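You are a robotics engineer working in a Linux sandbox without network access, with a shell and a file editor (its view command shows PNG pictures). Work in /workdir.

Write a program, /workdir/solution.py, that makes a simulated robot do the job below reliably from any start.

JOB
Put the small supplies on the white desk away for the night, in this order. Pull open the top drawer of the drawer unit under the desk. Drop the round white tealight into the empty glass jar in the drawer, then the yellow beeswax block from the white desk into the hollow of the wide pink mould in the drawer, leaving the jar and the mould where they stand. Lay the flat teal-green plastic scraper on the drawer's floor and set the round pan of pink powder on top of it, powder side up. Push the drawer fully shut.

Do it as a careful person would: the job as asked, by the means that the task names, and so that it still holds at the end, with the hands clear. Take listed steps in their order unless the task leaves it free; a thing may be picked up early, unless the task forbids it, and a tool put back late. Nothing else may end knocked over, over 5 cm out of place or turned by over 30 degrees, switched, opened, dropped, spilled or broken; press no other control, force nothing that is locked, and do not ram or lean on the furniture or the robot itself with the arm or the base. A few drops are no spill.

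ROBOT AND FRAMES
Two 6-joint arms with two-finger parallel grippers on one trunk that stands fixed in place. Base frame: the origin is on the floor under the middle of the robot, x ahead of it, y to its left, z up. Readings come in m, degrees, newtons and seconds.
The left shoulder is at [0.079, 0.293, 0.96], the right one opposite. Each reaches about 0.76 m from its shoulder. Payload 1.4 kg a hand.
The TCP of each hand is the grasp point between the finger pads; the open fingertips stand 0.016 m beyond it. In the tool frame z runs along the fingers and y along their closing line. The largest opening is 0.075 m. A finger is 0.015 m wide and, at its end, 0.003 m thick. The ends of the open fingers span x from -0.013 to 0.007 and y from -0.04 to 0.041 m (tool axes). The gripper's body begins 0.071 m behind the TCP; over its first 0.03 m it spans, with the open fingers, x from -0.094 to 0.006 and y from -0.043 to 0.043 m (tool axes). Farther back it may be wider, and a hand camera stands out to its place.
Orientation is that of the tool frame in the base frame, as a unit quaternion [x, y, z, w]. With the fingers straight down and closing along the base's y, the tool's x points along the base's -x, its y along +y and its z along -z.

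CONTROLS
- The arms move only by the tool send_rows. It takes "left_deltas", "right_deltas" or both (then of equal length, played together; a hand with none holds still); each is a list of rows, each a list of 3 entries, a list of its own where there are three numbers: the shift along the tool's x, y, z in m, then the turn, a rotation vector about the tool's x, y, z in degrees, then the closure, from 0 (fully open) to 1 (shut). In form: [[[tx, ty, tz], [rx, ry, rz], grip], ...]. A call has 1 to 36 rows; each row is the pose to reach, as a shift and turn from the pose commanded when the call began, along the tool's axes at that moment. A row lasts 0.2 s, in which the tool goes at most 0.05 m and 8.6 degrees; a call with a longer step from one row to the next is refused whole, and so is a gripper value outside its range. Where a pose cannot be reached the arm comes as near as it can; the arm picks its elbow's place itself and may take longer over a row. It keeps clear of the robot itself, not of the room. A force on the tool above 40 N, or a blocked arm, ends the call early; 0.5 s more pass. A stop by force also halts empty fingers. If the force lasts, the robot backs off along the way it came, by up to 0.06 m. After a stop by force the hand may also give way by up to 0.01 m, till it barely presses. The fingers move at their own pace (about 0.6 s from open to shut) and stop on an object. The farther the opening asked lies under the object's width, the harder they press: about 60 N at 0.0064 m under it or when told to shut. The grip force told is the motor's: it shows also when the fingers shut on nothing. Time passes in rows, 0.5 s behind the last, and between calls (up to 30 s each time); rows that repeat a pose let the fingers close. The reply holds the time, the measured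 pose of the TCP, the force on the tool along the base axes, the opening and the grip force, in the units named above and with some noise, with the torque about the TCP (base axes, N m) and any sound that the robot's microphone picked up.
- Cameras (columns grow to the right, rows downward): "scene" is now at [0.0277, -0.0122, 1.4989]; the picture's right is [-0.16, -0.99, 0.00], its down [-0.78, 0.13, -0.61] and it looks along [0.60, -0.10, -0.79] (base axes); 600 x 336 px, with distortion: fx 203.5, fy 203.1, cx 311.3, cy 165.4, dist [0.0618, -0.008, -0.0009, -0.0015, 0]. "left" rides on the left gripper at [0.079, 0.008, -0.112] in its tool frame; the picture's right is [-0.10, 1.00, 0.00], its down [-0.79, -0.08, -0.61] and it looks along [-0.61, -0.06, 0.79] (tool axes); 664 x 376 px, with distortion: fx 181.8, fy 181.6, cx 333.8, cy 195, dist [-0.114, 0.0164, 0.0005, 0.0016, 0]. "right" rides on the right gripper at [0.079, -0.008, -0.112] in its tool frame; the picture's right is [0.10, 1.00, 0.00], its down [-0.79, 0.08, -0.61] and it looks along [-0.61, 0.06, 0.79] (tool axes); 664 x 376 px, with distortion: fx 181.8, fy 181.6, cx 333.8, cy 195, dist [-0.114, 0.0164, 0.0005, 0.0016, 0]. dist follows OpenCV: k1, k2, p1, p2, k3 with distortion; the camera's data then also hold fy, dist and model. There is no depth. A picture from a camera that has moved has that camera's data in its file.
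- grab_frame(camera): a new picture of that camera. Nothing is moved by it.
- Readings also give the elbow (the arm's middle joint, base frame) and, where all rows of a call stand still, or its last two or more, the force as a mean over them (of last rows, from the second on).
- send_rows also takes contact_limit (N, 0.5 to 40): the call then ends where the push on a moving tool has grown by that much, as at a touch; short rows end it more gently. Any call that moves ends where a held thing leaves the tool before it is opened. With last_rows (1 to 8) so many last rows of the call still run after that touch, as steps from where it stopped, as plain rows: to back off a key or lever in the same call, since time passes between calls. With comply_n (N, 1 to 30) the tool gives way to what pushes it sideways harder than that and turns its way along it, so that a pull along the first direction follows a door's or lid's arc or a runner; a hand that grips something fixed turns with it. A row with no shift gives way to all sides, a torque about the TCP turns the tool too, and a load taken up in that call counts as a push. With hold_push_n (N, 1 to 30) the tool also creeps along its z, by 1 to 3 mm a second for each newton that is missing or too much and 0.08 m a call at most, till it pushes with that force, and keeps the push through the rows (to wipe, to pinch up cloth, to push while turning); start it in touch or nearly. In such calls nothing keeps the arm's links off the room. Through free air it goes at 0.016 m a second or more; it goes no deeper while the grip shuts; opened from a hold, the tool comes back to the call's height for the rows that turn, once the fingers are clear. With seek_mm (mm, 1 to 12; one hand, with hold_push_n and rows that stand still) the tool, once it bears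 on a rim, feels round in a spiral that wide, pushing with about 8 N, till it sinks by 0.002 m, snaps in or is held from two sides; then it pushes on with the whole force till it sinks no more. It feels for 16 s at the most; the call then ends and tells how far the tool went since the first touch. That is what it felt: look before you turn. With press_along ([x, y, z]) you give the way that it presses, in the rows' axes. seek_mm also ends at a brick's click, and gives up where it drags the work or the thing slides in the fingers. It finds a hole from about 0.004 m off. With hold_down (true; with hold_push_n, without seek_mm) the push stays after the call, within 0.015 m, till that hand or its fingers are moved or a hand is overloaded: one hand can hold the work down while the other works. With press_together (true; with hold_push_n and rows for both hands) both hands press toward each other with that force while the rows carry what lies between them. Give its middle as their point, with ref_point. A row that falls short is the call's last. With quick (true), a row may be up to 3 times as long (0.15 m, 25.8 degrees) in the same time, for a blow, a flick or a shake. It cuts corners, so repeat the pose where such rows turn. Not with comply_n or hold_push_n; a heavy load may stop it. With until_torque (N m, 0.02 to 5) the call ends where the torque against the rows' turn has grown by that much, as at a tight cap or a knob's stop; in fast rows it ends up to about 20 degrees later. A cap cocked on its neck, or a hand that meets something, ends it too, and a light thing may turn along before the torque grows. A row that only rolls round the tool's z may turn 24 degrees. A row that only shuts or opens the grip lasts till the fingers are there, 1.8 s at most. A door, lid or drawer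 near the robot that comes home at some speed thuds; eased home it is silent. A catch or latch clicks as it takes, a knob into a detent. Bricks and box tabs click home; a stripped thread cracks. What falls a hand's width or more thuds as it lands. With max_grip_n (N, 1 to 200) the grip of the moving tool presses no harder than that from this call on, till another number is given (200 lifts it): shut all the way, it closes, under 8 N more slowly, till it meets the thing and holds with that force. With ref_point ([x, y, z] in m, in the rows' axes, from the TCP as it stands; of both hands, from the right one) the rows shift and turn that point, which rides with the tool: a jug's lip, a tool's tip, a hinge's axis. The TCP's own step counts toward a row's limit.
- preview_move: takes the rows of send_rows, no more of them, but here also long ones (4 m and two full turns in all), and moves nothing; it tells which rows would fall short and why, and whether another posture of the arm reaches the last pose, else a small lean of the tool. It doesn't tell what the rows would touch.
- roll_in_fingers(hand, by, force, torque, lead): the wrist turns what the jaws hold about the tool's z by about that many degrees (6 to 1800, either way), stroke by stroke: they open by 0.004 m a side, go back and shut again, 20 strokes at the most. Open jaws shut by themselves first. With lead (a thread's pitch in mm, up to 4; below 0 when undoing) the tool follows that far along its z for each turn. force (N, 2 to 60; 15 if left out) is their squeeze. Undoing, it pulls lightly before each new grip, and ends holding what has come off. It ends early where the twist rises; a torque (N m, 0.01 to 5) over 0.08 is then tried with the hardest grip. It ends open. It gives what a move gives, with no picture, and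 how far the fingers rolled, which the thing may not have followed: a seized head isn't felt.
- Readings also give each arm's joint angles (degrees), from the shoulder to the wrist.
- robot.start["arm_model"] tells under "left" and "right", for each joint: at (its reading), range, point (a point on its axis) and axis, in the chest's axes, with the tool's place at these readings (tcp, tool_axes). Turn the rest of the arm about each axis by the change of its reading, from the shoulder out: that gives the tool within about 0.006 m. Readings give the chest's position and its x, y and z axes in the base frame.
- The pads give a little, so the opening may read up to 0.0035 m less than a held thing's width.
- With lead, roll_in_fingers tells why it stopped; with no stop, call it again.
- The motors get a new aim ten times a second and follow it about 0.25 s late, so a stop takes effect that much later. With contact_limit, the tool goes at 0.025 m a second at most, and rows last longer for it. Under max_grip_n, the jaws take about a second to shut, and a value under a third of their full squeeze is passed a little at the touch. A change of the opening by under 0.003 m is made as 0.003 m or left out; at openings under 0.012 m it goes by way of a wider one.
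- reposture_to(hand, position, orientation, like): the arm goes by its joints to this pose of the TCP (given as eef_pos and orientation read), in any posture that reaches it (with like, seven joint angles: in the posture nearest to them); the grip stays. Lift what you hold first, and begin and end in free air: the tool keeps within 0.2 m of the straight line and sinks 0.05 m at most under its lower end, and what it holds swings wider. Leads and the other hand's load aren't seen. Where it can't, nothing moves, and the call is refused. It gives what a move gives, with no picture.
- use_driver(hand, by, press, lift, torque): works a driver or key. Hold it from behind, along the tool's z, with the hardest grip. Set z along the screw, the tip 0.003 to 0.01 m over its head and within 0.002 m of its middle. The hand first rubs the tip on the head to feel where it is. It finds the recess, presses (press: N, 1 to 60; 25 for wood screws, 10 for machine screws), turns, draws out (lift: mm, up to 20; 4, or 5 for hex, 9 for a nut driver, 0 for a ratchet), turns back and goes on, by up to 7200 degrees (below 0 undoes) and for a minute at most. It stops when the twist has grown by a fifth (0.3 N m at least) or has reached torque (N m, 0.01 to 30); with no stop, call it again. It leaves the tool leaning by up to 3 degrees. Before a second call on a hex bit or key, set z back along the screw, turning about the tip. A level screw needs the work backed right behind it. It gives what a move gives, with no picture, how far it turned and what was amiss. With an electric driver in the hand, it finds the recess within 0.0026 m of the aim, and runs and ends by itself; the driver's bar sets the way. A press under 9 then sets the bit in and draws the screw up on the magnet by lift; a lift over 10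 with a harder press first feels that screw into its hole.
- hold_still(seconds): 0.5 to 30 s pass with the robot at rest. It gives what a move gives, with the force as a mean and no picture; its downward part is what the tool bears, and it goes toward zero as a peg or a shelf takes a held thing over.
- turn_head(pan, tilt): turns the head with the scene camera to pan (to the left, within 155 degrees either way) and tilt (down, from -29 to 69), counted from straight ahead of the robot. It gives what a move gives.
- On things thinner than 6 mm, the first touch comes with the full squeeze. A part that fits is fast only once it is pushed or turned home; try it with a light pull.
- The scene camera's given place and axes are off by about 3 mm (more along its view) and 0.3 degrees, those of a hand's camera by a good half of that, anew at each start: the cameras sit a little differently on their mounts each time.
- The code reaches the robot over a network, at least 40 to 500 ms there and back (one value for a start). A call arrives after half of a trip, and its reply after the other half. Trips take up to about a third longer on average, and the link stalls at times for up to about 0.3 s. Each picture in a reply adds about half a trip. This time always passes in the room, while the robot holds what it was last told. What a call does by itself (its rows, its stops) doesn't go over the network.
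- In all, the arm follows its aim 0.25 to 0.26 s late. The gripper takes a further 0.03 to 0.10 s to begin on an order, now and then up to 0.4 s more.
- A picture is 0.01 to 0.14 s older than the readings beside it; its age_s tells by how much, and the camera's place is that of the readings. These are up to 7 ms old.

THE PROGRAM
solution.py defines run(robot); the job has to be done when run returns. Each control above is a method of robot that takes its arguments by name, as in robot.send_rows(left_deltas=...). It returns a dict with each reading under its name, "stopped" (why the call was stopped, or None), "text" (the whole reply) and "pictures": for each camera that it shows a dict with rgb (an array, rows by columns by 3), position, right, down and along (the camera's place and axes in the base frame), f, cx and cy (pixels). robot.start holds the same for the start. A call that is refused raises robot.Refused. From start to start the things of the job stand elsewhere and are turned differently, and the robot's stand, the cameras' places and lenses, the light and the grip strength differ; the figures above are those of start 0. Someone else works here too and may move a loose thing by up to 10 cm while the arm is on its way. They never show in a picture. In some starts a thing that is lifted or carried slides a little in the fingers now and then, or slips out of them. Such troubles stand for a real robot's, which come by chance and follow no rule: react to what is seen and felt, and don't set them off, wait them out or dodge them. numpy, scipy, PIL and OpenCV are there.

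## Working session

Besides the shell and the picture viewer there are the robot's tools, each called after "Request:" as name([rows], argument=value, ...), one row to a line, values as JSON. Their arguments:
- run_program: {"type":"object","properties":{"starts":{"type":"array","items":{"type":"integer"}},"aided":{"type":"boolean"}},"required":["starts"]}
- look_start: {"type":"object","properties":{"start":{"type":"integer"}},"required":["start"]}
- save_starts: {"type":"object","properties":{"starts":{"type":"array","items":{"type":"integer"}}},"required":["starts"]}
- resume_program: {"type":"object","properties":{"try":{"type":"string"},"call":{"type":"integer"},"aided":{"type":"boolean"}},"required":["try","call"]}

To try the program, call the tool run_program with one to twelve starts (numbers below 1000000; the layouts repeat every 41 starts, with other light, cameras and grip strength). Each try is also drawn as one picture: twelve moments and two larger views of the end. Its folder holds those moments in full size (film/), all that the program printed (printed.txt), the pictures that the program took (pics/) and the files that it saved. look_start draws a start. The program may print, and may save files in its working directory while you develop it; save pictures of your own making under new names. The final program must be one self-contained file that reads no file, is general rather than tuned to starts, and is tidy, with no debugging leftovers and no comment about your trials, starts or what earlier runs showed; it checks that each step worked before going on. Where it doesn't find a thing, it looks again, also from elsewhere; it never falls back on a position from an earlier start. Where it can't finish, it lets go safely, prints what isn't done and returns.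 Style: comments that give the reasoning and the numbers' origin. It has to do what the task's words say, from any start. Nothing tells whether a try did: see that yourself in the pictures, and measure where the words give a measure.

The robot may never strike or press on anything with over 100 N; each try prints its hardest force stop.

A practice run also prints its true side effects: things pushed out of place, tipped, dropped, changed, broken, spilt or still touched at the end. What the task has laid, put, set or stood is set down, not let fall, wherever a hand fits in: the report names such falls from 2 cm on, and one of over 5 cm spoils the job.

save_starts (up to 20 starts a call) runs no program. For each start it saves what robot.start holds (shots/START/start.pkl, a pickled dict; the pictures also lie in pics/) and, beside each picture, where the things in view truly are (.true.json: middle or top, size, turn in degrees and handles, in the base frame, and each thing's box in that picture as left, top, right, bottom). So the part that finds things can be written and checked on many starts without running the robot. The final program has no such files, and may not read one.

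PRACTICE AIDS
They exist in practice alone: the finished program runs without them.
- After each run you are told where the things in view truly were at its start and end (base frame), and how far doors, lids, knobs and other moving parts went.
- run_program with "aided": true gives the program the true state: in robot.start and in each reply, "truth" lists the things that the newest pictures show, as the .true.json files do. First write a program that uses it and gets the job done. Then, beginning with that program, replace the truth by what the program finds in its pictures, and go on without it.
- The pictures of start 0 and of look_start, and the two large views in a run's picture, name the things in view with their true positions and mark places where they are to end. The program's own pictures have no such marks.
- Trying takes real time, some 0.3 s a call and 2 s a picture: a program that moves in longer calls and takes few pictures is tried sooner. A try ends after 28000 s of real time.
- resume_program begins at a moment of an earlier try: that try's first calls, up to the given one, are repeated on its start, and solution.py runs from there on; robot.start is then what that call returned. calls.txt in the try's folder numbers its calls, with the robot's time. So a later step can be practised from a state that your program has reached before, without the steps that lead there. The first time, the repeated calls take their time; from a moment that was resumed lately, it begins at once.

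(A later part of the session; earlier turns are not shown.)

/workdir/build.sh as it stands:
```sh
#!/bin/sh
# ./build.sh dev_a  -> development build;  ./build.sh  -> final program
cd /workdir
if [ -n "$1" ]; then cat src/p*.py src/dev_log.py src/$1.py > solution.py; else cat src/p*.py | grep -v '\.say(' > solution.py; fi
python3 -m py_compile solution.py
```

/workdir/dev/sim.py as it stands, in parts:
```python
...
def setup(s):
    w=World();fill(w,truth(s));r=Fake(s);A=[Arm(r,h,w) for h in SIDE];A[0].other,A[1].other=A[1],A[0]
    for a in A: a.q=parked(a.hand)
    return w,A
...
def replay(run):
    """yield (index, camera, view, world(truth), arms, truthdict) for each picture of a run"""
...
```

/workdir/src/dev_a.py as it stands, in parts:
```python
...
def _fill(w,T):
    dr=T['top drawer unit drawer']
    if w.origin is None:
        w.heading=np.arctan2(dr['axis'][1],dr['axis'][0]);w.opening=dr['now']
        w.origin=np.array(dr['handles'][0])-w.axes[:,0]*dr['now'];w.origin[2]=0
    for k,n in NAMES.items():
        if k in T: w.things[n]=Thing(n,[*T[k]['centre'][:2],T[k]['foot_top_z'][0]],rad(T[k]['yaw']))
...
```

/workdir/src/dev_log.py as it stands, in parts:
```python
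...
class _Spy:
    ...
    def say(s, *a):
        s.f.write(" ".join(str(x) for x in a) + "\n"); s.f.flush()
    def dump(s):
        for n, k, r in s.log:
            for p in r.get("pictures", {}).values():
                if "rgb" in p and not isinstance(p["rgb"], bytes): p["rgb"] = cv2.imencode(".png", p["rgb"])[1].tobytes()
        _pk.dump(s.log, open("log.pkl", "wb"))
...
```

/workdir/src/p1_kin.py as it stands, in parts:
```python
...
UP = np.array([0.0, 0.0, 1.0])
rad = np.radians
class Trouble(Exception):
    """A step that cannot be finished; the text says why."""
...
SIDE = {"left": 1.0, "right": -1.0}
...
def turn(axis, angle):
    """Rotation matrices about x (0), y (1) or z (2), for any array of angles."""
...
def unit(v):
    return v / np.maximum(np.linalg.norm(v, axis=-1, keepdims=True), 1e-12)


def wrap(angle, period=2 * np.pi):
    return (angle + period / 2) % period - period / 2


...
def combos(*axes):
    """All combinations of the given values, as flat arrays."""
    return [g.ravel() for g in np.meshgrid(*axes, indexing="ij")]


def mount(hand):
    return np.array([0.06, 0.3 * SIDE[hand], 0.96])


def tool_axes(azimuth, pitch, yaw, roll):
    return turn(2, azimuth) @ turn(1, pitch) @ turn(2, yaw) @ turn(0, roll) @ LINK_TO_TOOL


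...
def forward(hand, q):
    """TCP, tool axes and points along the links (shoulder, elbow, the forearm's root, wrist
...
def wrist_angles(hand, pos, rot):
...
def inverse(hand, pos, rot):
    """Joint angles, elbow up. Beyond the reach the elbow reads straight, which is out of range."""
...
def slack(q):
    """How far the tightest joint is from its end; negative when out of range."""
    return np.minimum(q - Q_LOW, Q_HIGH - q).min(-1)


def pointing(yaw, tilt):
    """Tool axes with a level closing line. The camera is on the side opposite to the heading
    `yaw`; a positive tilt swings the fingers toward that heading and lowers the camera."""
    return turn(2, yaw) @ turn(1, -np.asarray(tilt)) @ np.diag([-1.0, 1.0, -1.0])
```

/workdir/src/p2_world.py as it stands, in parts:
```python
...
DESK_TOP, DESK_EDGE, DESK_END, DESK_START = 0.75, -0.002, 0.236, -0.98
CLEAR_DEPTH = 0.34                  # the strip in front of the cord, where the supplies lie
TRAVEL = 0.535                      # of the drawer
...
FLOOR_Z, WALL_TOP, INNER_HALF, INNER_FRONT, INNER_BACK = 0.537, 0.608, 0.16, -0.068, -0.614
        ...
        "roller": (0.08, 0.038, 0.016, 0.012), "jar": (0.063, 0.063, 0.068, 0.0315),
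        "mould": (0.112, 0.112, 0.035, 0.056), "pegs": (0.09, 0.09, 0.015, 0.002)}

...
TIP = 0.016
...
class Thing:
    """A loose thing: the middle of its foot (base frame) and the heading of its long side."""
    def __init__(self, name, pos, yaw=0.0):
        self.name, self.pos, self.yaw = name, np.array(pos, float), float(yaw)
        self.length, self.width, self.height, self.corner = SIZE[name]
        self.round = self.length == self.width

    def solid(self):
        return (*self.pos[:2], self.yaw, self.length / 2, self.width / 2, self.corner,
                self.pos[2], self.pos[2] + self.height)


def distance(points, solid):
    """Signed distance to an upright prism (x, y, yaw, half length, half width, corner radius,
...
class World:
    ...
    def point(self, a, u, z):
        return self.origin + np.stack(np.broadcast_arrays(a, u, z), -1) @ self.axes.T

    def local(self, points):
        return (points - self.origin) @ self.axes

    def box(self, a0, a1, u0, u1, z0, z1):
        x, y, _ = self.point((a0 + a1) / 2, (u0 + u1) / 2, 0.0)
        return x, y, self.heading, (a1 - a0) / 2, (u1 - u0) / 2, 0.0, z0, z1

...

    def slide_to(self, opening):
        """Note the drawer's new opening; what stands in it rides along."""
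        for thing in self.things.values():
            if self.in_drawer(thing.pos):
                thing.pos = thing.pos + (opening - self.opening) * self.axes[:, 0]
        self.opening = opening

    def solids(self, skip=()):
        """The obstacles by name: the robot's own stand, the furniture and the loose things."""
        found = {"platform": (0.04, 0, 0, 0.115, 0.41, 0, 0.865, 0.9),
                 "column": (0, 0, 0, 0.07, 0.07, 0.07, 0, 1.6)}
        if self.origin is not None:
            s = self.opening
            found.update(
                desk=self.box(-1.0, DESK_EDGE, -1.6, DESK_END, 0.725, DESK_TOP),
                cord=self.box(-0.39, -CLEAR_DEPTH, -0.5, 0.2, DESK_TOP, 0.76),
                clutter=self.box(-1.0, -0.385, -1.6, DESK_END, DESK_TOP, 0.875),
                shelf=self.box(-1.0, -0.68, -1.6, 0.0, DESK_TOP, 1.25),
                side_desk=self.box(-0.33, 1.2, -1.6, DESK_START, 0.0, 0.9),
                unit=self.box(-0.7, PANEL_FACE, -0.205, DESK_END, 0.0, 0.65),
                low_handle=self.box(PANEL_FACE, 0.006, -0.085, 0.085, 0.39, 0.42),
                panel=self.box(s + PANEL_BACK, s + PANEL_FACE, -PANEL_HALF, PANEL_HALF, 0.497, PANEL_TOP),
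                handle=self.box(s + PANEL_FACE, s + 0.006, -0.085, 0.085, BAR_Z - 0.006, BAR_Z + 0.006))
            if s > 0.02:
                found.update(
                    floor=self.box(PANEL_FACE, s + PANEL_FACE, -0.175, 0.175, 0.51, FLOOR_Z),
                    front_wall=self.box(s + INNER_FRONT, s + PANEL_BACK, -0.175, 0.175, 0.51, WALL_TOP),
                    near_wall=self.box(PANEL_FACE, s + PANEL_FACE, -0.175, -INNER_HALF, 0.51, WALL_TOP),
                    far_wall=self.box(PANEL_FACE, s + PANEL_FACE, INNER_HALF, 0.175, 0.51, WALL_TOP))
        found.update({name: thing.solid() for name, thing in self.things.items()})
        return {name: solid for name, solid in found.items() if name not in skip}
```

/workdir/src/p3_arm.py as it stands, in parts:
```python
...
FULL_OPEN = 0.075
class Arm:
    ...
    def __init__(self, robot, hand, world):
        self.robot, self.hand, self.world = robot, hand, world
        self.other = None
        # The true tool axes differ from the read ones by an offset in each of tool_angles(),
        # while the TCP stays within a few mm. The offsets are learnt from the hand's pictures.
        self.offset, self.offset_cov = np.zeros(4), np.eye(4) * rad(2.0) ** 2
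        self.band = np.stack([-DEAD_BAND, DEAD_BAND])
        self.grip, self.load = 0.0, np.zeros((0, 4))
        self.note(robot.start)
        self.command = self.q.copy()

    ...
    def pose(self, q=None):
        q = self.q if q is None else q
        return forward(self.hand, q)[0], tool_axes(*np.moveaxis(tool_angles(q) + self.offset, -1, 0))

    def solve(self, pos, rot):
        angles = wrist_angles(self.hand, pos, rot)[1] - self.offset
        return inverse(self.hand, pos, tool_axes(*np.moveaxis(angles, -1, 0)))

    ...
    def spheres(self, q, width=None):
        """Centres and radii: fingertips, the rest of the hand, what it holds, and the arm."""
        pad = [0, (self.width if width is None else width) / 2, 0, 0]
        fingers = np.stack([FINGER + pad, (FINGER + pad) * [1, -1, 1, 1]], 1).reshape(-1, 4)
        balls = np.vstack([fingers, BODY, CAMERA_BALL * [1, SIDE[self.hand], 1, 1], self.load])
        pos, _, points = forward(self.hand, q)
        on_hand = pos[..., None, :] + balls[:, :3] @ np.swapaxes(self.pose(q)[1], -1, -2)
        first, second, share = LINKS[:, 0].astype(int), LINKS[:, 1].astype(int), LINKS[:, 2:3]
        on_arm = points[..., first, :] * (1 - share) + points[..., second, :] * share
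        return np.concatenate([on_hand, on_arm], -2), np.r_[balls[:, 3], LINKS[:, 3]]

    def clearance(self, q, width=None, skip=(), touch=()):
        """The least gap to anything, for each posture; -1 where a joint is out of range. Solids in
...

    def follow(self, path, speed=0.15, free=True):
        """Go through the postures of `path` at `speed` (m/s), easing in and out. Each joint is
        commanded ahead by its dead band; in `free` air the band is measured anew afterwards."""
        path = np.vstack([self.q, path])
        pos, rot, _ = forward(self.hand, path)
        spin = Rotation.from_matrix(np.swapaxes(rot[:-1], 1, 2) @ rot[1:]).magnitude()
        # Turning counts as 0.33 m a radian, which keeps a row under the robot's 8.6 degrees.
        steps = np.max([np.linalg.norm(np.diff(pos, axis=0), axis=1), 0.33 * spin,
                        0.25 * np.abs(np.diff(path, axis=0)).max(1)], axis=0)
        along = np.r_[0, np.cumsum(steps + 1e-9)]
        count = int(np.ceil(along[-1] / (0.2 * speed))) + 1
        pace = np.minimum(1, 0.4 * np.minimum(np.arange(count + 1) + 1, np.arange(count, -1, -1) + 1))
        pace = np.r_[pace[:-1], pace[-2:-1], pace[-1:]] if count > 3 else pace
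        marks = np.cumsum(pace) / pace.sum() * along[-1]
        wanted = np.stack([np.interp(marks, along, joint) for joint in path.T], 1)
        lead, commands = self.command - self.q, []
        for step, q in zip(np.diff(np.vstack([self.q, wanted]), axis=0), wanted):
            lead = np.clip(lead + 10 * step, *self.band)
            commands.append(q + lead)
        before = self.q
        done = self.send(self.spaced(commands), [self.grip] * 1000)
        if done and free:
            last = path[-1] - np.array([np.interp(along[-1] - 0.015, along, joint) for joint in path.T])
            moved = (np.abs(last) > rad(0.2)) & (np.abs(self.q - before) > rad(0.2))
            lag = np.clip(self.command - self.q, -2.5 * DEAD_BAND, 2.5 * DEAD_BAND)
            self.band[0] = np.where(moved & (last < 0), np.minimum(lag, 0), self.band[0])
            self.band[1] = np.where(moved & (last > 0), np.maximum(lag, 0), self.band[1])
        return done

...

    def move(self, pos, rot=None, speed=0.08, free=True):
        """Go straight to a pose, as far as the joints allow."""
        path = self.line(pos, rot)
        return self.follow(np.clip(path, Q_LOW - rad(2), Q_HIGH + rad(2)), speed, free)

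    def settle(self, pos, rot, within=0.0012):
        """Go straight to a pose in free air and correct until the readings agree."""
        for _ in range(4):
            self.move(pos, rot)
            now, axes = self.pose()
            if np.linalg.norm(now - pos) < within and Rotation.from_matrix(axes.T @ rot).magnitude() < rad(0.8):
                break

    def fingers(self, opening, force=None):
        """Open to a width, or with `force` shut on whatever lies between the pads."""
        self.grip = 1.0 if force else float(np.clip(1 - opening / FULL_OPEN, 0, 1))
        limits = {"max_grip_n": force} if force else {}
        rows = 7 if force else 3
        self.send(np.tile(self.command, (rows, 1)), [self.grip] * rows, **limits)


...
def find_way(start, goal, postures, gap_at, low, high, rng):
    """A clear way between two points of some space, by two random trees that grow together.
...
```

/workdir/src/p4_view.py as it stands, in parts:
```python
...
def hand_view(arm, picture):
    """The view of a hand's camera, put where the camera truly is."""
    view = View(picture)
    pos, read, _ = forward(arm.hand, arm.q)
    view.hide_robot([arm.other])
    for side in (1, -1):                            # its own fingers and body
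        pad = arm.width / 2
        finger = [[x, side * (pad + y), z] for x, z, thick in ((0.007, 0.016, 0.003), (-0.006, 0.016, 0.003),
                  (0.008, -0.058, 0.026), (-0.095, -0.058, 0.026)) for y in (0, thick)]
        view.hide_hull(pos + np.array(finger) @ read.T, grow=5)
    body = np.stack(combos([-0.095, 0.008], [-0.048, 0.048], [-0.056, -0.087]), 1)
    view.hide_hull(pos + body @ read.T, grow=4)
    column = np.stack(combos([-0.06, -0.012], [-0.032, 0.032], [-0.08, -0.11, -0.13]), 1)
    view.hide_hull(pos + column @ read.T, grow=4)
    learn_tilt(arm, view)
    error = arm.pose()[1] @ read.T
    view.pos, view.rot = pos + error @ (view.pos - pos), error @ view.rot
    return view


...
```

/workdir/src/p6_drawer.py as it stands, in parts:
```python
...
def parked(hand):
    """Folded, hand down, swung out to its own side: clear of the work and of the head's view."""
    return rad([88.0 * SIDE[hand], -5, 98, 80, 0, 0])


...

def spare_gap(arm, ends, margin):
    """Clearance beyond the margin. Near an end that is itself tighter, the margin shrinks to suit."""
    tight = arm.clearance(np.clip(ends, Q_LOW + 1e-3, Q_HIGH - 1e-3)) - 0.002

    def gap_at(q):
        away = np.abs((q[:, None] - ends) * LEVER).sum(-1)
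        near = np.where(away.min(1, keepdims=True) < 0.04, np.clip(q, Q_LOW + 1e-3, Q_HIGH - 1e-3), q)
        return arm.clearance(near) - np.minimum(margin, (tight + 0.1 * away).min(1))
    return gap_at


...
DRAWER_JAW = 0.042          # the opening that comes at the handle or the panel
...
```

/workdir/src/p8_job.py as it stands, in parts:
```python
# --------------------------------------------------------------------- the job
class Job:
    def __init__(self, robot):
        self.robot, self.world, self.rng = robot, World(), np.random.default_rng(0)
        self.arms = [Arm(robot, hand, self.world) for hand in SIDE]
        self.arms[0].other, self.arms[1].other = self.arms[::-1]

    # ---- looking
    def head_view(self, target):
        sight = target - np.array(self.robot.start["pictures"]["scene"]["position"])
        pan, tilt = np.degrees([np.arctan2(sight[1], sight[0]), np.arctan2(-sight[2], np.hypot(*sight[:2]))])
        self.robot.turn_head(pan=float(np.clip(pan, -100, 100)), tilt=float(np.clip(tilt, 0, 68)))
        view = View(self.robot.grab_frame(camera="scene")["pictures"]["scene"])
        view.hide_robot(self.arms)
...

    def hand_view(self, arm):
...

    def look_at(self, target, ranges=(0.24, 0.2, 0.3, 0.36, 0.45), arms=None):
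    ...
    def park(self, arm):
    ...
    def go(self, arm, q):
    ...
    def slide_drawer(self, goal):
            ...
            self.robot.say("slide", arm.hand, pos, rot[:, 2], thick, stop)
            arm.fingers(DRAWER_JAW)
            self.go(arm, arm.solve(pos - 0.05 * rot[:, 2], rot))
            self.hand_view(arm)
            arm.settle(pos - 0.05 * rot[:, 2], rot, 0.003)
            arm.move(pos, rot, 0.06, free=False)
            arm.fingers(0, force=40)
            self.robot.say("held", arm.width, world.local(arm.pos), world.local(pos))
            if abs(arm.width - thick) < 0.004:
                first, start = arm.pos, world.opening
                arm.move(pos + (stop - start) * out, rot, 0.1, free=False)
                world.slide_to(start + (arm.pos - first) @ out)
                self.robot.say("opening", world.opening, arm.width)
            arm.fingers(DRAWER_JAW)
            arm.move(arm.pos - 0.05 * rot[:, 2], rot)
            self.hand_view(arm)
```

View /tmp/m.png

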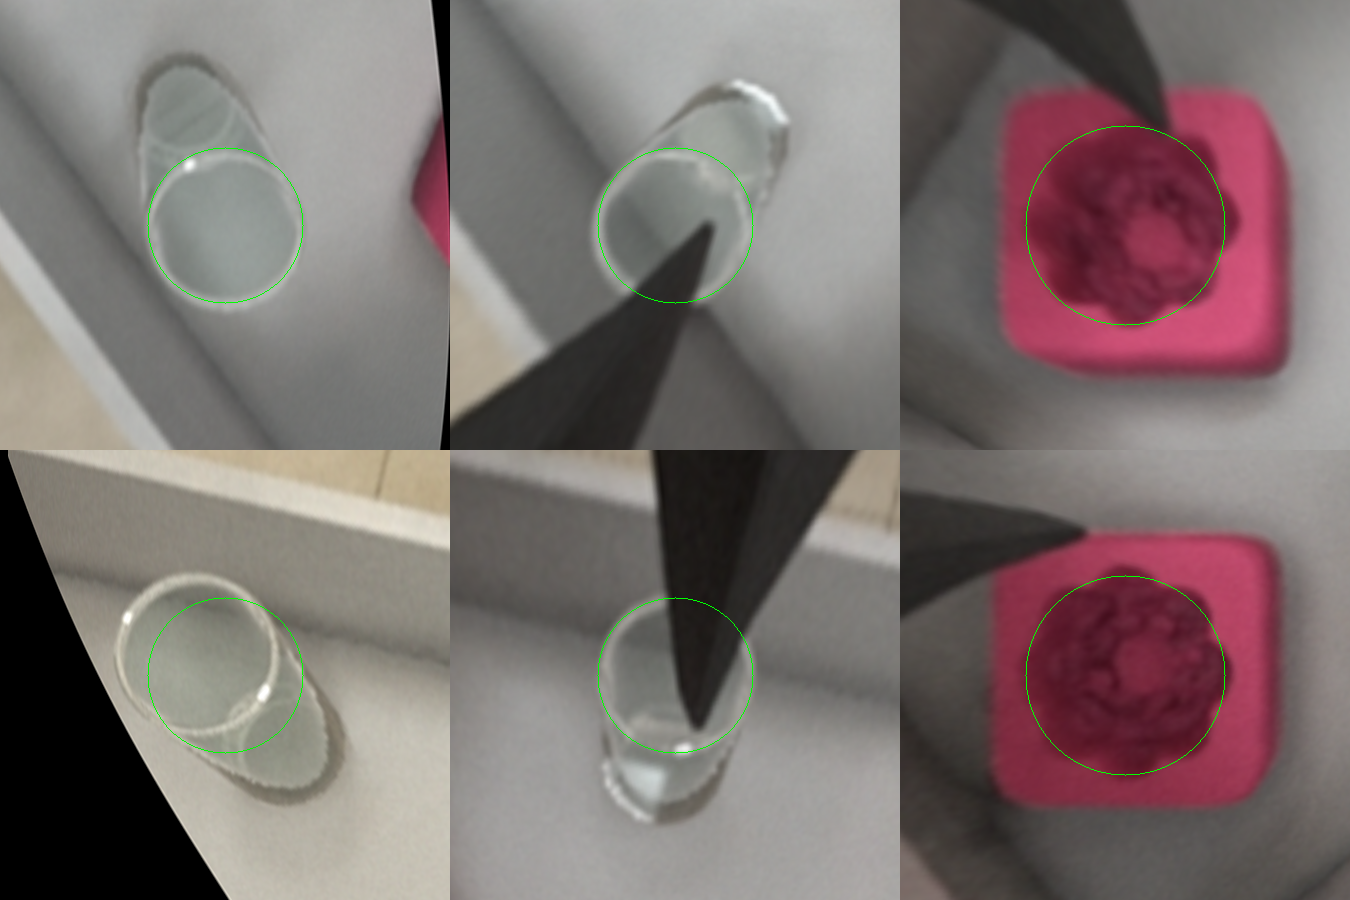

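```bash
cd /workdir
python3 - <<'E'
p='/workdir/src/p2_world.py';s=open(p).read()
s=s.replace('"mould": (0.112, 0.112, 0.035, 0.056)','"mould": (0.11, 0.11, 0.035, 0.015)')
s=s.replace("self.round = self.length == self.width","self.round = self.width == 2 * self.corner")
open(p,'w').write(s)
E
cat > src/p7_plan.py <<'E'
# ------------------------------------------------------- picking and placing
# A thing is taken with a level closing line and set down with the hand at the same tilt, so that
# it stays level. Far places need a tilted hand, near ones an upright one.
TILTS = rad(np.arange(-25, 61, 5))
HEADINGS = rad(np.arange(0, 360, 15))
HOVER = 0.05                # the hand looks from this far above its grasp
# How high above a thing's foot the fingertips take it. The tealight and the block are held by
# their upper part, so that they hang well into the jar and the mould.
TIP_HEIGHT = {"tealight": 0.005, "block": 0.003, "scraper": 0.0, "pan": 0.0}


def grasp(thing, foot, heading, tilt):
    """TCP and tool axes that hold `thing`, with its foot at `foot`, by its middle."""
    rot, low = pointing(heading, tilt), TIP_HEIGHT[thing.name]
    middle = (low + thing.height) / 2
    beyond = (middle - low - 0.0065 * np.abs(np.sin(tilt))) / np.cos(tilt)     # a tip is 13 mm wide
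    return foot + middle * UP + (beyond - TIP)[..., None] * rot[..., 2], rot


def grasp_headings(thing):
    """The headings at which the jaws meet two opposite sides, and the width between these."""
    if thing.round:
        return HEADINGS, np.full(len(HEADINGS), thing.width)
    quarters = np.arange(4) if thing.length < FULL_OPEN - 0.02 else np.array([0, 2])
    return thing.yaw + quarters * np.pi / 2, np.where(quarters % 2, thing.length, thing.width)


def pose_costs(arm, pos, rot, width, skip, touch, rise=HOVER):
    """For hand poses that are come to from `rise` above: a cost that grows as the hand nears
    other things or a joint its end; infinite where it cannot go."""
    low, high = arm.solve(pos, rot), arm.solve(pos + rise * UP, rot)
    spare = np.minimum(np.minimum(slack(low), slack(high)), slack(arm.solve(pos - 0.012 * UP, rot)))
    cost, valid = np.full(spare.shape, np.inf), spare > 0
    gap = np.minimum(arm.clearance(low[valid], width, skip, touch), arm.clearance(high[valid], width, skip, touch))
    cost[valid] = np.where(gap > 0.002, 0.004 / np.clip(gap, 0.002, 0.02) + 0.02 / (np.minimum(spare[valid], 0.3) + 0.03), np.inf)
    return cost


def hold_costs(arm, thing, feet, headings, width, skip, touch):
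    """pose_costs for holding `thing` at each of `feet`, as [tilt, foot, heading]."""
    tilt, foot, heading = np.meshgrid(TILTS, np.arange(len(feet)), headings, indexing="ij")
    pos, rot = grasp(thing, feet[foot], heading, tilt)
    return pose_costs(arm, pos, rot, width, (thing.name,) + skip, touch) + 0.4 * (tilt - 0.2) ** 2


def pick_costs(arm, thing):
    """As [tilt, heading], with the headings of grasp_headings()."""
    headings, widths = grasp_headings(thing)
    support = ("desk", "floor", "cord")
    costs = [hold_costs(arm, thing, thing.pos[None], headings, jaw, (), support)[:, 0] + extra
             for jaw, extra in ((FULL_OPEN, 0.0), (widths.max() + 0.014, 0.3))]
    return np.minimum(*costs) + 5 * (widths - widths.min())


E
cat > /tmp/t4.py <<'E'
exec(open('/workdir/dev/sim.py').read())
def show(c): return ''.join('.' if not np.isfinite(x) else str(min(9,int(x*4))) for x in c)
for s in range(40):
    w,A=setup(s)
    w.things['jar']=Thing('jar',w.point(-.38,.095,FLOOR_Z));w.things['mould']=Thing('mould',w.point(-.52,-.04,FLOOR_Z));w.things['pegs']=Thing('pegs',w.point(-.155,-.108,FLOOR_Z),w.heading)
    w.slide_to(.535);out=[]
    for n in ('tealight','block','scraper','pan'):
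        if n not in w.things: out.append(n[0]+':unseen');continue
        t=w.things[n];P=np.array([pick_costs(a,t).min(1) for a in A])
        if n=='tealight': feet,skip,touch=w.things['jar'].pos[None]+[0,0,.06],(),('jar',)
        elif n=='block': feet,skip,touch=w.things['mould'].pos[None]+[0,0,.02],('mould',),()
        else:
            a_,u_=combos(np.arange(.1,.42,.05),np.arange(-.1,.11,.05));feet=w.point(a_,u_,FLOOR_Z)
            feet=feet[np.min([distance(feet+[0,0,.003],w.things[k].solid()) for k in ('jar','mould','pegs')],0)>.055];skip,touch=(),('floor',)
        G=np.array([hold_costs(a,t,feet,HEADINGS,t.width+.012,skip,touch).min((1,2)) for a in A])
        tot=(P+G).min()
        out.append(f"{n[0]}:{'NOPICK' if not np.isfinite(P.min()) else 'NOGOAL' if not np.isfinite(G.min()) else 'stage' if not np.isfinite(tot) else '%.1f'%tot}"+(' r%.2f'%min(np.hypot(*(t.pos-mount(h))[:2]) for h in SIDE) if not np.isfinite(P.min()) else '')+(' g%.1f'%G.min() if G.min()>.8 else '')+(' p%.1f'%P.min() if 1<P.min()<9 else ''))
    print(s,round(np.degrees(w.heading)),' | '.join(out))
E
time python3 /tmp/t4.py
```

```text
0 -135 t:0.7 | b:stage | s:NOPICK r0.65 | p:0.6
1 -135 t:stage | b:1.8 | s:0.7 | p:0.5
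2 -135 t:0.6 | b:1.2 | s:NOPICK r0.72 | p:0.5
3 -135 t:0.7 | b:1.1 | s:NOPICK r0.71 | p:stage
4 -135 t:0.8 | b:1.8 | s:NOPICK r0.70 | p:0.6
5 -90 t:0.5 | b:1.2 | s:0.6 | p:0.5
6 -135 t:0.7 | b:stage | s:stage | p:0.6
7 90 t:0.5 | b:1.2 | s:0.5 | p:0.8
8 -90 t:0.6 | b:stage | s:0.5 | p:0.5
9 -90 t:0.5 | b:stage | s:0.6 | p:0.5
10 -135 t:1.0 | b:1.0 | s:0.7 | p:0.5
11 -90 t:0.5 | b:2.7 | s:0.7 | p:0.5
12 -135 t:1.1 | b:1.6 | s:1.1 | p:0.6
13 90 t:0.5 | b:1.3 | s:0.5 | p:0.5
14 90 t:0.5 | b:1.3 | s:0.5 | p:0.6
15 -90 t:0.5 | b:stage | s:0.9 | p:0.5
16 -90 t:0.6 | b:1.4 | s:0.6 | p:0.5
17 -135 t:stage | b:1.2 | s:NOPICK r0.64 | p:0.6
18 -90 t:0.6 | b:1.1 | s:0.5 | p:0.5
19 -135 t:0.9 | b:1.8 | s:0.7 | p:0.6
20 90 t:0.6 | b:NOGOAL ginf | s:0.6 | p:0.8
21 -135 t:0.9 | b:NOPICK r0.74 | s:NOPICK r0.71 | p:0.7
22 135 t:1.1 | b:stage | s:NOPICK r0.70 | p:0.8
23 -90 t:0.6 | b:1.2 | s:0.5 | p:0.5
24 -90 t:0.6 | b:1.2 | s:0.5 | p:0.5
25 -90 t:0.5 | b:1.8 | s:0.5 | p:0.5
26 90 t:0.6 | b:1.3 | s:0.8 | p:0.6
27 -135 t:0.9 | b:1.2 | s:0.7 | p:0.5
28 90 t:0.5 | b:1.5 | s:0.5 | p:0.8
29 -90 t:0.6 | b:1.2 | s:0.6 | p:0.5
30 -135 t:0.9 | b:stage | s:0.5 | p:0.5
31 -135 t:1.0 | b:1.1 | s:0.6 | p:0.6
32 -135 t:1.2 | b:1.6 | s:0.5 | p:0.5
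33 -90 t:0.5 | b:stage | s:0.5 | p:0.5
34 -90 t:0.7 | b:stage | s:0.5 | p:0.5
35 -90 t:0.6 | b:1.1 | s:0.5 | p:0.5
36 -90 t:0.6 | b:stage | s:0.5 | p:0.5
37 -90 t:0.6 | b:stage | s:0.9 | p:0.8
38 -90 t:0.9 | b:stage | s:0.5 | p:0.5
39 -135 t:0.7 | b:1.0 | s:NOPICK r0.56 | p:0.6
real	0m22.979s
user	0m22.307s
sys	0m0.533s
```

```bash
cd /workdir; python3 - <<'E'
p='/workdir/src/p2_world.py';s=open(p).read()
s=s.replace('''                cord=self.box(''','''                strip=self.box(-CLEAR_DEPTH, DESK_EDGE, -0.6, DESK_END, DESK_TOP, DESK_TOP + 0.018),
                cord=self.box(''')
s=s.replace('''        """The obstacles by name: the robot's own stand, the furniture and the loose things."""''','''        """The obstacles by name: the robot's own stand, the furniture and the loose things. The
        "strip" stands for things on the desk that have been moved since they were seen."""''')
s=s.replace('''    def slide_to(self''','''    def overhang(self, points):
        """How far points are from being well over the desk or the open drawer."""
        flat = points * [1, 1, 0]
        return np.maximum(0, np.minimum(
            distance(flat, self.box(-CLEAR_DEPTH, -0.04, DESK_START, DESK_END - 0.04, -1, 1)),
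            distance(flat, self.box(-0.1, self.opening + INNER_FRONT - 0.04, -0.11, 0.11, -1, 1))))

    def slide_to(self''')
open(p,'w').write(s)

p='/workdir/src/p3_arm.py';s=open(p).read()
s=s.replace('''        self.band = np.stack''','''        self.shift = np.zeros(3)
        self.band = np.stack''')
s=s.replace("return forward(self.hand, q)[0], tool_axes(","return forward(self.hand, q)[0] + self.shift, tool_axes(")
s=s.replace('''        angles = wrist_angles(self.hand, pos, rot)[1] - self.offset
''','''        pos = pos - self.shift
        angles = wrist_angles(self.hand, pos, rot)[1] - self.offset
''')
s=s.replace('''        pos, _, points = forward(self.hand, q)
        on_hand = pos[..., None, :] + balls[:, :3] @ np.swapaxes(self.pose(q)[1], -1, -2)
''','''        (pos, rot), points = self.pose(q), forward(self.hand, q)[2]
        on_hand = pos[..., None, :] + balls[:, :3] @ np.swapaxes(rot, -1, -2)
''')
s=s.replace('''    def fingers(self''','''    def touch_down(self, pos, rot, most=0.02):
        """Go down to a pose and on, by `most` at the most, until something bears the hand. The arm
        is soft (about 0.4 N a mm), so the readings falling behind tell of the touch."""
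        for depth in np.arange(0.007, most + 0.0069, 0.007):
            self.move(pos - depth * UP, rot, 0.04, free=False)
            if self.pose()[0][2] > pos[2] - depth + 0.0035:
                return True
        return False

    def fingers(self''')
open(p,'w').write(s)

p='/workdir/src/p4_view.py';s=open(p).read()
s=s.replace("view.pos, view.rot = pos + error @ (view.pos - pos), error @ view.rot","view.pos, view.rot = pos + arm.shift + error @ (view.pos - pos), error @ view.rot")
open(p,'w').write(s)

p='/workdir/src/p6_drawer.py';s=open(p).read()
s=s.replace('''def spare_gap(''','''def carry(arm, pos, heading, tilt, rng):
    """Take a held thing to a pose, level all the way. Where it can be done, the way stays low over
    the desk and the drawer, so that nothing could fall to the floor."""
    base = mount(arm.hand) * [1, 1, 0]

    def polar(p, yaw):
        bearing = np.arctan2(*(p - base)[1::-1])
        return np.array([bearing, np.hypot(*(p - base)[:2]), p[2], wrap(yaw - bearing)])

    def postures(x):
        p = base + np.stack([x[:, 1] * np.cos(x[:, 0]), x[:, 1] * np.sin(x[:, 0]), x[:, 2]], 1)
        return arm.solve(p, pointing(x[:, 0] + x[:, 3], tilt))

    here, rot = arm.pose()
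    ends = np.stack([polar(here, heading_of(rot)), polar(pos, heading)])
    allowed = arm.world.overhang(np.stack([here, pos])).max() + 0.005
    for margin, over, top in ((0.02, allowed, 0.87), (0.01, allowed, 0.87), (0.01, 1.0, 0.95), (0.004, 1.0, 1.0)):
        spare = spare_gap(arm, postures(ends), margin)
        way = find_way(*ends, postures, lambda q: np.minimum(spare(q), over - arm.world.overhang(arm.pose(q)[0])),
                       np.array([-2.0, 0.12, 0.56, -2.2]), np.array([2.0, 0.72, top, 2.2]), rng)
        if way is not None:
            return arm.follow(way, 0.15)
    raise Trouble("no clear way for the %s arm" % arm.hand)


def spare_gap(''')
open(p,'w').write(s)

p='/workdir/src/p1_kin.py';s=open(p).read()
s=s.rstrip('\n')+'''


def heading_of(rot):
    return np.arctan2(-rot[0, 1], rot[1, 1])


'''
open(p,'w').write(s)

p='/workdir/src/p7_plan.py';s=open(p).read()
s=s.replace("pose_costs(arm, pos, rot, width, (thing.name,) + skip, touch)","pose_costs(arm, pos, rot, width, (thing.name, \"strip\") + skip, touch)")
s=s[:s.index("def pick_costs")]+'''def pick_costs(arm, thing):
    """As [tilt, heading], with the headings of grasp_headings()."""
    headings, widths = grasp_headings(thing)
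    costs = [hold_costs(arm, thing, thing.pos[None], headings, jaw, (), SUPPORTS)[:, 0] + extra
             for jaw, extra in ((FULL_OPEN, 0.0), (widths.max() + 0.014, 0.3))]
    return np.minimum(*costs) + 20 * (widths - widths.min())


def free_spots(world, thing, a, u, z, room):
    """Of a grid of places, those that leave `room` between `thing` and every other thing."""
    spots = world.point(*combos(a, u), z)
    gaps = [distance(spots + 0.003 * UP, other.solid()) for other in world.things.values() if other is not thing]
    return spots[np.min(gaps + [np.ones(len(spots))], axis=0) > np.hypot(thing.length, thing.width) / 2 + room]


def home(world, thing):
    """Where the foot of `thing` may be when it is let go, and what the hand may meet there (solids
    to skip, and to touch)."""
    if thing.name == "tealight":        # the fingertips just reach into the jar
        jar = world.things["jar"]
        return jar.pos[None] + (jar.height - TIP_HEIGHT["tealight"] - 0.002) * UP, (), ("jar",)
    if thing.name == "block":           # the hollow is some 25 mm deep
        return world.things["mould"].pos[None] + 0.018 * UP, ("mould",), ()
    if thing.name == "pan":
        scraper = world.things["scraper"]
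        return scraper.pos[None] + scraper.height * UP, (), ("scraper",)
    a = np.arange(0.06, world.opening + INNER_FRONT - 0.07, 0.03)
    return free_spots(world, thing, a, np.arange(-0.09, 0.091, 0.03), FLOOR_Z, 0.025), (), ("floor",)


class Move:
    """One pick and place: the grasp, and the foot and heading at which the hand lets go."""

    def __init__(self, arm, thing, tilt, heading, foot, end_heading, final):
        self.arm, self.name, self.tilt, self.heading = arm, thing.name, tilt, heading
        self.foot, self.end_heading, self.final = foot, end_heading, final


def lowest(costs):
    return np.unravel_index(costs.argmin(), costs.shape)


def plan_move(arms, world, thing):
    """The move that takes `thing` home; where no one grasp suits both ends, a move to a place on
    the desk from which another does. None if the thing cannot be taken where it lies."""
    headings = grasp_headings(thing)[0]
    picks = np.array([pick_costs(arm, thing) for arm in arms])                  # arm, tilt, heading
    if not np.isfinite(picks).any():
        return None
    feet, skip, touch = home(world, thing)
    jaw = thing.width + 0.014
    ends = np.array([hold_costs(arm, thing, feet, HEADINGS, jaw, skip, touch) for arm in arms])
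    if not np.isfinite(ends).any():
        raise Trouble("no hand reaches the place for the " + thing.name)
    if thing.name == "scraper":         # leave the pan a choice of tilts
        ends += 2.0 / (1 + np.isfinite(ends).any(3).sum((0, 1)))[:, None]
    direct = picks.min(2) + ends.min((2, 3))
    if direct.min() < ends.min() + picks.min() + 1.5:
        k, t = lowest(direct)
        foot, end = lowest(ends[k, t])
        return Move(arms[k], thing, TILTS[t], headings[picks[k, t].argmin()], feet[foot], HEADINGS[end], True)
    spots = free_spots(world, thing, np.arange(-0.27, -0.06, 0.05), np.arange(-0.45, 0.18, 0.05), DESK_TOP, 0.03)
    table = np.array([hold_costs(arm, thing, spots, HEADINGS, FULL_OPEN, (), SUPPORTS) for arm in arms])
    table = table + np.linalg.norm(spots - thing.pos, axis=1)[:, None]
    first = table + picks.min(2)[..., None, None]                               # arm, tilt, spot, heading
    second = (table + ends.min((2, 3))[..., None, None]).min((0, 1))            # spot, heading
    # The second grasp may come from any side that the thing's shape allows. A long thing will not
    # lie exactly as planned, so the neighbouring headings have to do as well.
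    if thing.round:
        second = second.min(1, keepdims=True)
    else:
        second = np.minimum(second, np.roll(second, len(HEADINGS) // 2, 1))
        second = second + 0.3 * np.minimum(np.maximum(np.roll(second, 1, 1), np.roll(second, -1, 1)), 6)
    across = np.abs(np.sin(headings[picks.argmin(2)] - thing.yaw)) > 0.5
    total = first + np.where(across[..., None, None], np.roll(second, len(HEADINGS) // 4, 1), second)
    if not np.isfinite(total).any():
        return None
    k, t, spot, end = lowest(total)
    return Move(arms[k], thing, TILTS[t], headings[picks[k, t].argmin()], spots[spot], HEADINGS[end], False)


def plan_drag(arms, world, thing):
    """For a thing that no level grasp reaches: the arm, the pose in which its shut fingers press on
    the thing's top, and the straight shift that brings the thing to where it can be taken."""
    angle, far = combos(rad(np.arange(0, 360, 20)), [0.05, 0.09, 0.13, 0.17, 0.21, 0.25])
    shifts = far[:, None] * np.stack([np.cos(angle), np.sin(angle), 0 * angle], 1)
    ways = thing.pos + np.linspace(0, 1, 12)[:, None, None] * shifts + 0.003 * UP
    room = np.min([distance(ways, solid) for name, solid in world.solids((thing.name, "strip")).items()
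                   if name not in ("desk", "floor")], axis=0) - np.hypot(thing.length, thing.width) / 2
    clear = (room >= np.minimum(0.008, room[0] - 0.001)).all(0) & (world.overhang(ways[-1]) == 0)
    shifts, far = shifts[clear], far[clear]
    if not len(shifts):
        return None
    # The thing may turn a little as it slides, so it should be easy to take at those headings too.
    headings = grasp_headings(thing)[0]
    gain = 4 * np.min([np.linalg.norm(thing.pos + shifts - mount(arm.hand), axis=1) for arm in arms], axis=0) + 3 * far
    for twist in rad([-15, 0, 15]):
        costs = [hold_costs(arm, thing, thing.pos + shifts, headings + twist, FULL_OPEN, (), SUPPORTS) for arm in arms]
        gain += np.minimum(np.min(costs, axis=(0, 1, 3)), 3)
    for shift in shifts[np.argsort(gain)[:12]]:
        best = (np.inf, None)
        for arm in arms:
            toward = unit((thing.pos - mount(arm.hand)) * [1, 1, 0])
            yaw, tilt, roll, short = combos(np.arctan2(toward[1], toward[0]) + rad([-30, -15, 0, 15, 30]),
                                            rad(np.arange(0, 71, 5)), rad(np.arange(-100, 101, 20)), [0, 0.008])
            rot = pointing(yaw, tilt) @ turn(2, roll)
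            corner = 0.0065 * np.abs(rot[:, 2, 0]) + 0.003 * np.abs(rot[:, 2, 1])
            pos = thing.pos - short[:, None] * toward + (thing.height + corner)[:, None] * UP - TIP * rot[..., 2]
            cost = 0.5 * tilt ** 2 + 30 * short + np.max(
                [pose_costs(arm, pos + share * shift, rot, 0.0, (thing.name, "strip"), SUPPORTS)
                 for share in (0, 0.33, 0.67, 1)], axis=0)
            if cost.min() < best[0]:
                best = (cost.min(), (arm, pos[cost.argmin()], rot[cost.argmin()], shift))
        if best[1]:
            return best[1]
    return None


'''
s=s.replace('''

def grasp(thing''','''SUPPORTS = ("desk", "floor", "cord")      # what the fingertips may touch at a grasp


def grasp(thing''',1)
open(p,'w').write(s)
E
cat > /tmp/t4.py <<'E'
exec(open('/workdir/dev/sim.py').read())
for s in [0,1,2,3,4,6,8,17,21,22,39]:
    w,A=setup(s)
    w.things['jar']=Thing('jar',w.point(-.38,.095,FLOOR_Z));w.things['mould']=Thing('mould',w.point(-.51,-.04,FLOOR_Z));w.things['pegs']=Thing('pegs',w.point(-.155,-.108,FLOOR_Z),w.heading)
    w.slide_to(.535);out=[];t0=time.time()
    for n in ('tealight','block','scraper','pan'):
        t=w.things[n]
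        for _ in range(4):
            m=plan_move(A,w,t)
            if m is None:
                d=plan_drag(A,w,t)
                if d is None: out.append(n+' STUCK');break
                out.append(f"drag {d[0].hand[0]} {np.linalg.norm(d[3]):.2f} tilt{np.degrees(np.arccos(-d[2][2,2])):.0f}");t.pos=t.pos+d[3];continue
            out.append(f"{n[0]}{'' if m.final else '-stage'} {m.arm.hand[0]} {np.degrees(m.tilt):.0f}")
            t.pos=m.foot.copy();t.yaw+=m.end_heading-m.heading
            if m.final: break
    print(s,' | '.join(out),'%.0fs'%(time.time()-t0))
E
time python3 /tmp/t4.py
```

```text
0 t r 35 | b-stage l 50 | b r 50 | drag l 0.17 tilt30 | s l 25 | p l 25 1s
1 drag l 0.13 tilt5 | t r 60 | b l 55 | s l 40 | p l 20 3s
2 t l 30 | b l 45 | drag l 0.25 tilt50 | s l 10 | p l 15 1s
3 t r 35 | b r 50 | drag l 0.25 tilt45 | s l 25 | p l 40 1s
4 t r 45 | b r 60 | drag l 0.25 tilt45 | s l 25 | p l 25 1s
6 t r 40 | b-stage l 35 | b r 50 | s l 45 | p l 35 1s
8 t l 25 | b l 50 | s l 10 | p l 15 0s
17 t-stage l 10 | t r 50 | b r 55 | drag l 0.25 tilt30 | s l 25 | p l 25 1s
21 t r 50 | drag r 0.25 tilt55 | b r 50 | drag l 0.25 tilt45 | s l 20 | p l 30 1s
22 t l 60 | b-stage r 15 | b l 50 | drag r 0.21 tilt40 | s r 15 | p r 40 1s
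39 t r 35 | b r 50 | drag l 0.17 tilt10 | s l 25 | p l 25 1s
real	0m11.492s
user	0m11.228s
sys	0m0.356s
```

```bash
cd /workdir; python3 - <<'E'
p='/workdir/src/p8_job.py';s=open(p).read()
s=s[:s.index("            if abs(arm.width - thick)")]+'''            if abs(arm.width - thick) < 0.004:
                first, start = arm.pos, world.opening
                # The drawer's friction holds the soft arm back by up to 25 mm.
                aim = pos + (stop - start) * out
                arm.move(aim, rot, 0.1, free=False)
                if stop == goal:
                    arm.move(aim + np.sign(stop - start) * 0.04 * out, rot, 0.03, free=False)
                world.slide_to(np.clip(start + (arm.pos - first) @ out - 0.008 * np.sign(stop - start), 0, TRAVEL))
                self.robot.say("opening", world.opening, start + (arm.pos - first) @ out, arm.width)
                arm.move(arm.pose()[0], rot, free=False)
            arm.fingers(DRAWER_JAW)
            arm.move(arm.pose()[0] - 0.05 * rot[:, 2], rot)
            self.hand_view(arm)

    # ---- moving things
    def put(self, name):
        """Bring a thing home, in as many moves as it takes."""
        for _ in range(10):
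            thing = self.world.things[name]
            move = plan_move(self.arms, self.world, thing)
            if move is None:
                self.drag(thing)
                continue
            self.robot.say("move", name, move.arm.hand, np.degrees([move.tilt, move.heading, move.end_heading]), move.foot, move.final)
            if self.pick(move) and self.place(move) and move.final:
                return
        raise Trouble("the %s could not be put in its place" % name)

    def pick(self, move):
        arm, planned = move.arm, self.world.things[move.name]
        pos, rot = grasp(planned, planned.pos, move.heading, move.tilt)
        width = planned.width if planned.round or abs(np.sin(move.heading - planned.yaw)) < 0.5 else planned.length
        jaws = np.linspace(FULL_OPEN, width + 0.014, 4)
        gaps = [min(arm.clearance(arm.solve(pos, rot), jaw, (move.name, "strip"), SUPPORTS), 0.006) for jaw in jaws]
        arm.fingers(jaws[np.argmax(gaps)])
        self.go(arm, arm.solve(pos + HOVER * UP, rot))
        thing = self.see(arm, move.name)
        if thing is None or np.linalg.norm((thing.pos - planned.pos)[:2]) > 0.015:
            return False
        heading = move.heading + (0 if thing.round else wrap(thing.yaw - planned.yaw, np.pi))
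        pos, rot = grasp(thing, thing.pos, heading, move.tilt)
        arm.settle(pos + 0.03 * UP, rot)
        self.see(arm, move.name)
        met = arm.touch_down(pos - TIP_HEIGHT[move.name] * UP, rot)
        self.robot.say("touch", met, arm.pose()[0] - pos + TIP_HEIGHT[move.name] * UP)
        arm.move(np.r_[pos[:2], arm.pose()[0][2] + TIP_HEIGHT[move.name]], rot, free=False)
        arm.fingers(0, force=GRIP_FORCE)
        self.robot.say("grip", arm.width, width, arm.pose()[0] - pos)
        if abs(arm.width - width) > 0.005:
            arm.fingers(FULL_OPEN)
            arm.move(pos + HOVER * UP, rot)
            return False
        del self.world.things[move.name]
        self.held = thing
        rim = rad(np.arange(0, 360, 45))
        outline = np.stack([thing.length / 2 * np.cos(rim), thing.width / 2 * np.sin(rim), 0 * rim], 1)
        arm.load = np.c_[(thing.pos + outline @ turn(2, thing.yaw).T - pos) @ rot, np.full(len(rim), 0.001)]
        arm.move(pos + HOVER * UP, rot)
        self.hand_view(arm)
        return True

    def place(self, move):
        arm, thing = move.arm, self.held
        pos, rot = grasp(thing, move.foot, move.end_heading, move.tilt)
        ahead = turn(2, move.end_heading)[:, 0]
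        spots = [pos + rise * UP + on * ahead for rise, on in ((0.08, 0.03), (0.07, 0.015), (0.07, 0), (HOVER, 0))]
        gaps = np.minimum(arm.clearance(arm.solve(np.array(spots), rot)), 0.012)
        carry(arm, spots[gaps.argmax()], move.end_heading, move.tilt, self.rng)
        self.hand_view(arm)
        arm.settle(pos + 0.035 * UP, rot)
        self.hand_view(arm)
        if move.final and move.name == "tealight":
            arm.move(pos, rot, 0.04)
        else:
            met = arm.touch_down(pos, rot)
            self.robot.say("touch", met, arm.pose()[0] - pos)
            arm.move(arm.pose()[0], rot, free=False)
        self.robot.say("release", arm.width, arm.pose()[0] - pos)
        arm.fingers(arm.width + (0.008 if move.name == "tealight" else 0.014))
        arm.load, self.held = np.zeros((0, 4)), None
        self.world.things[move.name] = Thing(move.name, move.foot, thing.yaw + move.end_heading - move.heading)
        arm.move(pos + HOVER * UP, rot)
        arm.fingers(FULL_OPEN)
        self.see(arm, move.name)
        return True

    def drag(self, thing):
        plan = plan_drag(self.arms, self.world, thing)
        if plan is None:
            raise Trouble("the %s is out of reach" % thing.name)
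        arm, pos, rot, shift = plan
        self.robot.say("drag", thing.name, arm.hand, pos, rot[:, 2], shift)
        arm.fingers(FULL_OPEN)
        self.go(arm, arm.solve(pos + HOVER * UP, rot))
        seen = self.see(arm, thing.name)
        if seen is None or np.linalg.norm((seen.pos - thing.pos)[:2]) > 0.015:
            return
        pos = pos + seen.pos - thing.pos
        arm.fingers(0.0)
        arm.settle(pos + 0.02 * UP, rot)
        met = arm.touch_down(pos, rot)
        self.robot.say("touch", met, arm.pose()[0] - pos)
        pos[2] = arm.pose()[0][2]
        arm.move(pos + shift, rot, 0.06, free=False, press=0.012)
        arm.move(arm.pose()[0] + HOVER * UP, rot)
        arm.fingers(FULL_OPEN)
        self.world.things[thing.name] = Thing(thing.name, thing.pos + shift, thing.yaw)
        self.see(arm, thing.name)


'''
s=s.replace('class Job:','GRIP_FORCE = 20             # N\n\n\nclass Job:')
open(p,'w').write(s)
p='/workdir/src/p3_arm.py';s=open(p).read()
s=s.replace('''    def follow(self, path, speed=0.15, free=True):''','''    def follow(self, path, speed=0.15, free=True, press=0.0):''')
s=s.replace('''is commanded ahead by its dead band; in `free` air the band is measured anew afterwards."""''','')
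s=s.replace('''        commanded ahead by its dead band; in `free` air the band is measured anew afterwards."""''','''        commanded ahead by its dead band; in `free` air the band is measured anew afterwards.
        To bear on something, the commands lie `press` (m) below the path."""''')
s=s.replace('''        before = self.q
''','''        if press:
            pos, rot, _ = forward(self.hand, np.array(commands))
            commands = inverse(self.hand, pos - press * UP, rot)
        before = self.q
''')
s=s.replace("def move(self, pos, rot=None, speed=0.08, free=True):","def move(self, pos, rot=None, speed=0.08, free=True, press=0.0):")
s=s.replace("Q_HIGH + rad(2)), speed, free)","Q_HIGH + rad(2)), speed, free, press)")
open(p,'w').write(s)
E
python3 - <<'E'
s=open('/workdir/src/dev_a.py').read()
s=s[:s.index('def run')]+'''class DevJob(Job):
    def see(self,arm,name):
        self.hand_view(arm); _fill(self.world,self.robot.truth); return self.world.things.get(name)
def run(robot):
    robot=_Spy(robot)
    try:
        j=DevJob(robot);w=j.world
        for a in j.arms: a.follow(np.linspace(a.q,parked(a.hand),20)[1:],0.2)
        v=j.head_view(np.array([0.55,0,0.75]))
        _fill(w,robot.truth)
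        j.head_view(w.point(-0.1,-0.05,0.75))
        _fill(w,robot.truth)
        j.slide_drawer(TRAVEL)
        for a in j.arms: j.park(a); a.fingers(0.075)
        j.head_view(w.point(0.2,0,0.56))
        _fill(w,robot.truth)
        w.things['pegs']=Thing('pegs',w.point(w.opening-.155,-.108,FLOOR_Z),w.heading)
        for p in [(0.2,0,0.54),(-0.15,0.05,0.75),(-0.15,-0.25,0.75)]:
            j.look_at(w.point(*p),(0.3,0.26,0.36,0.45) if p[2]<0.7 else (0.24,0.2,0.3,0.36,0.45))
        _fill(w,robot.truth)
        for n in ('jar','mould'): robot.say(n, w.local(w.things[n].pos)-[w.opening,0,0], np.degrees(w.things[n].yaw-w.heading))
        for n in ('tealight','block','scraper','pan'): j.put(n)
        for a in j.arms: j.park(a)
        j.head_view(w.point(0.2,0,0.56))
        j.slide_drawer(0.0)
        for a in j.arms: j.park(a)
        j.head_view(w.point(0,0,0.6))
    except Exception: print(_tb.format_exc()[-500:])
    robot.dump()
'''
open('/workdir/src/dev_a.py','w').write(s)
E
./build.sh dev_a
```

```text
(no output)
```

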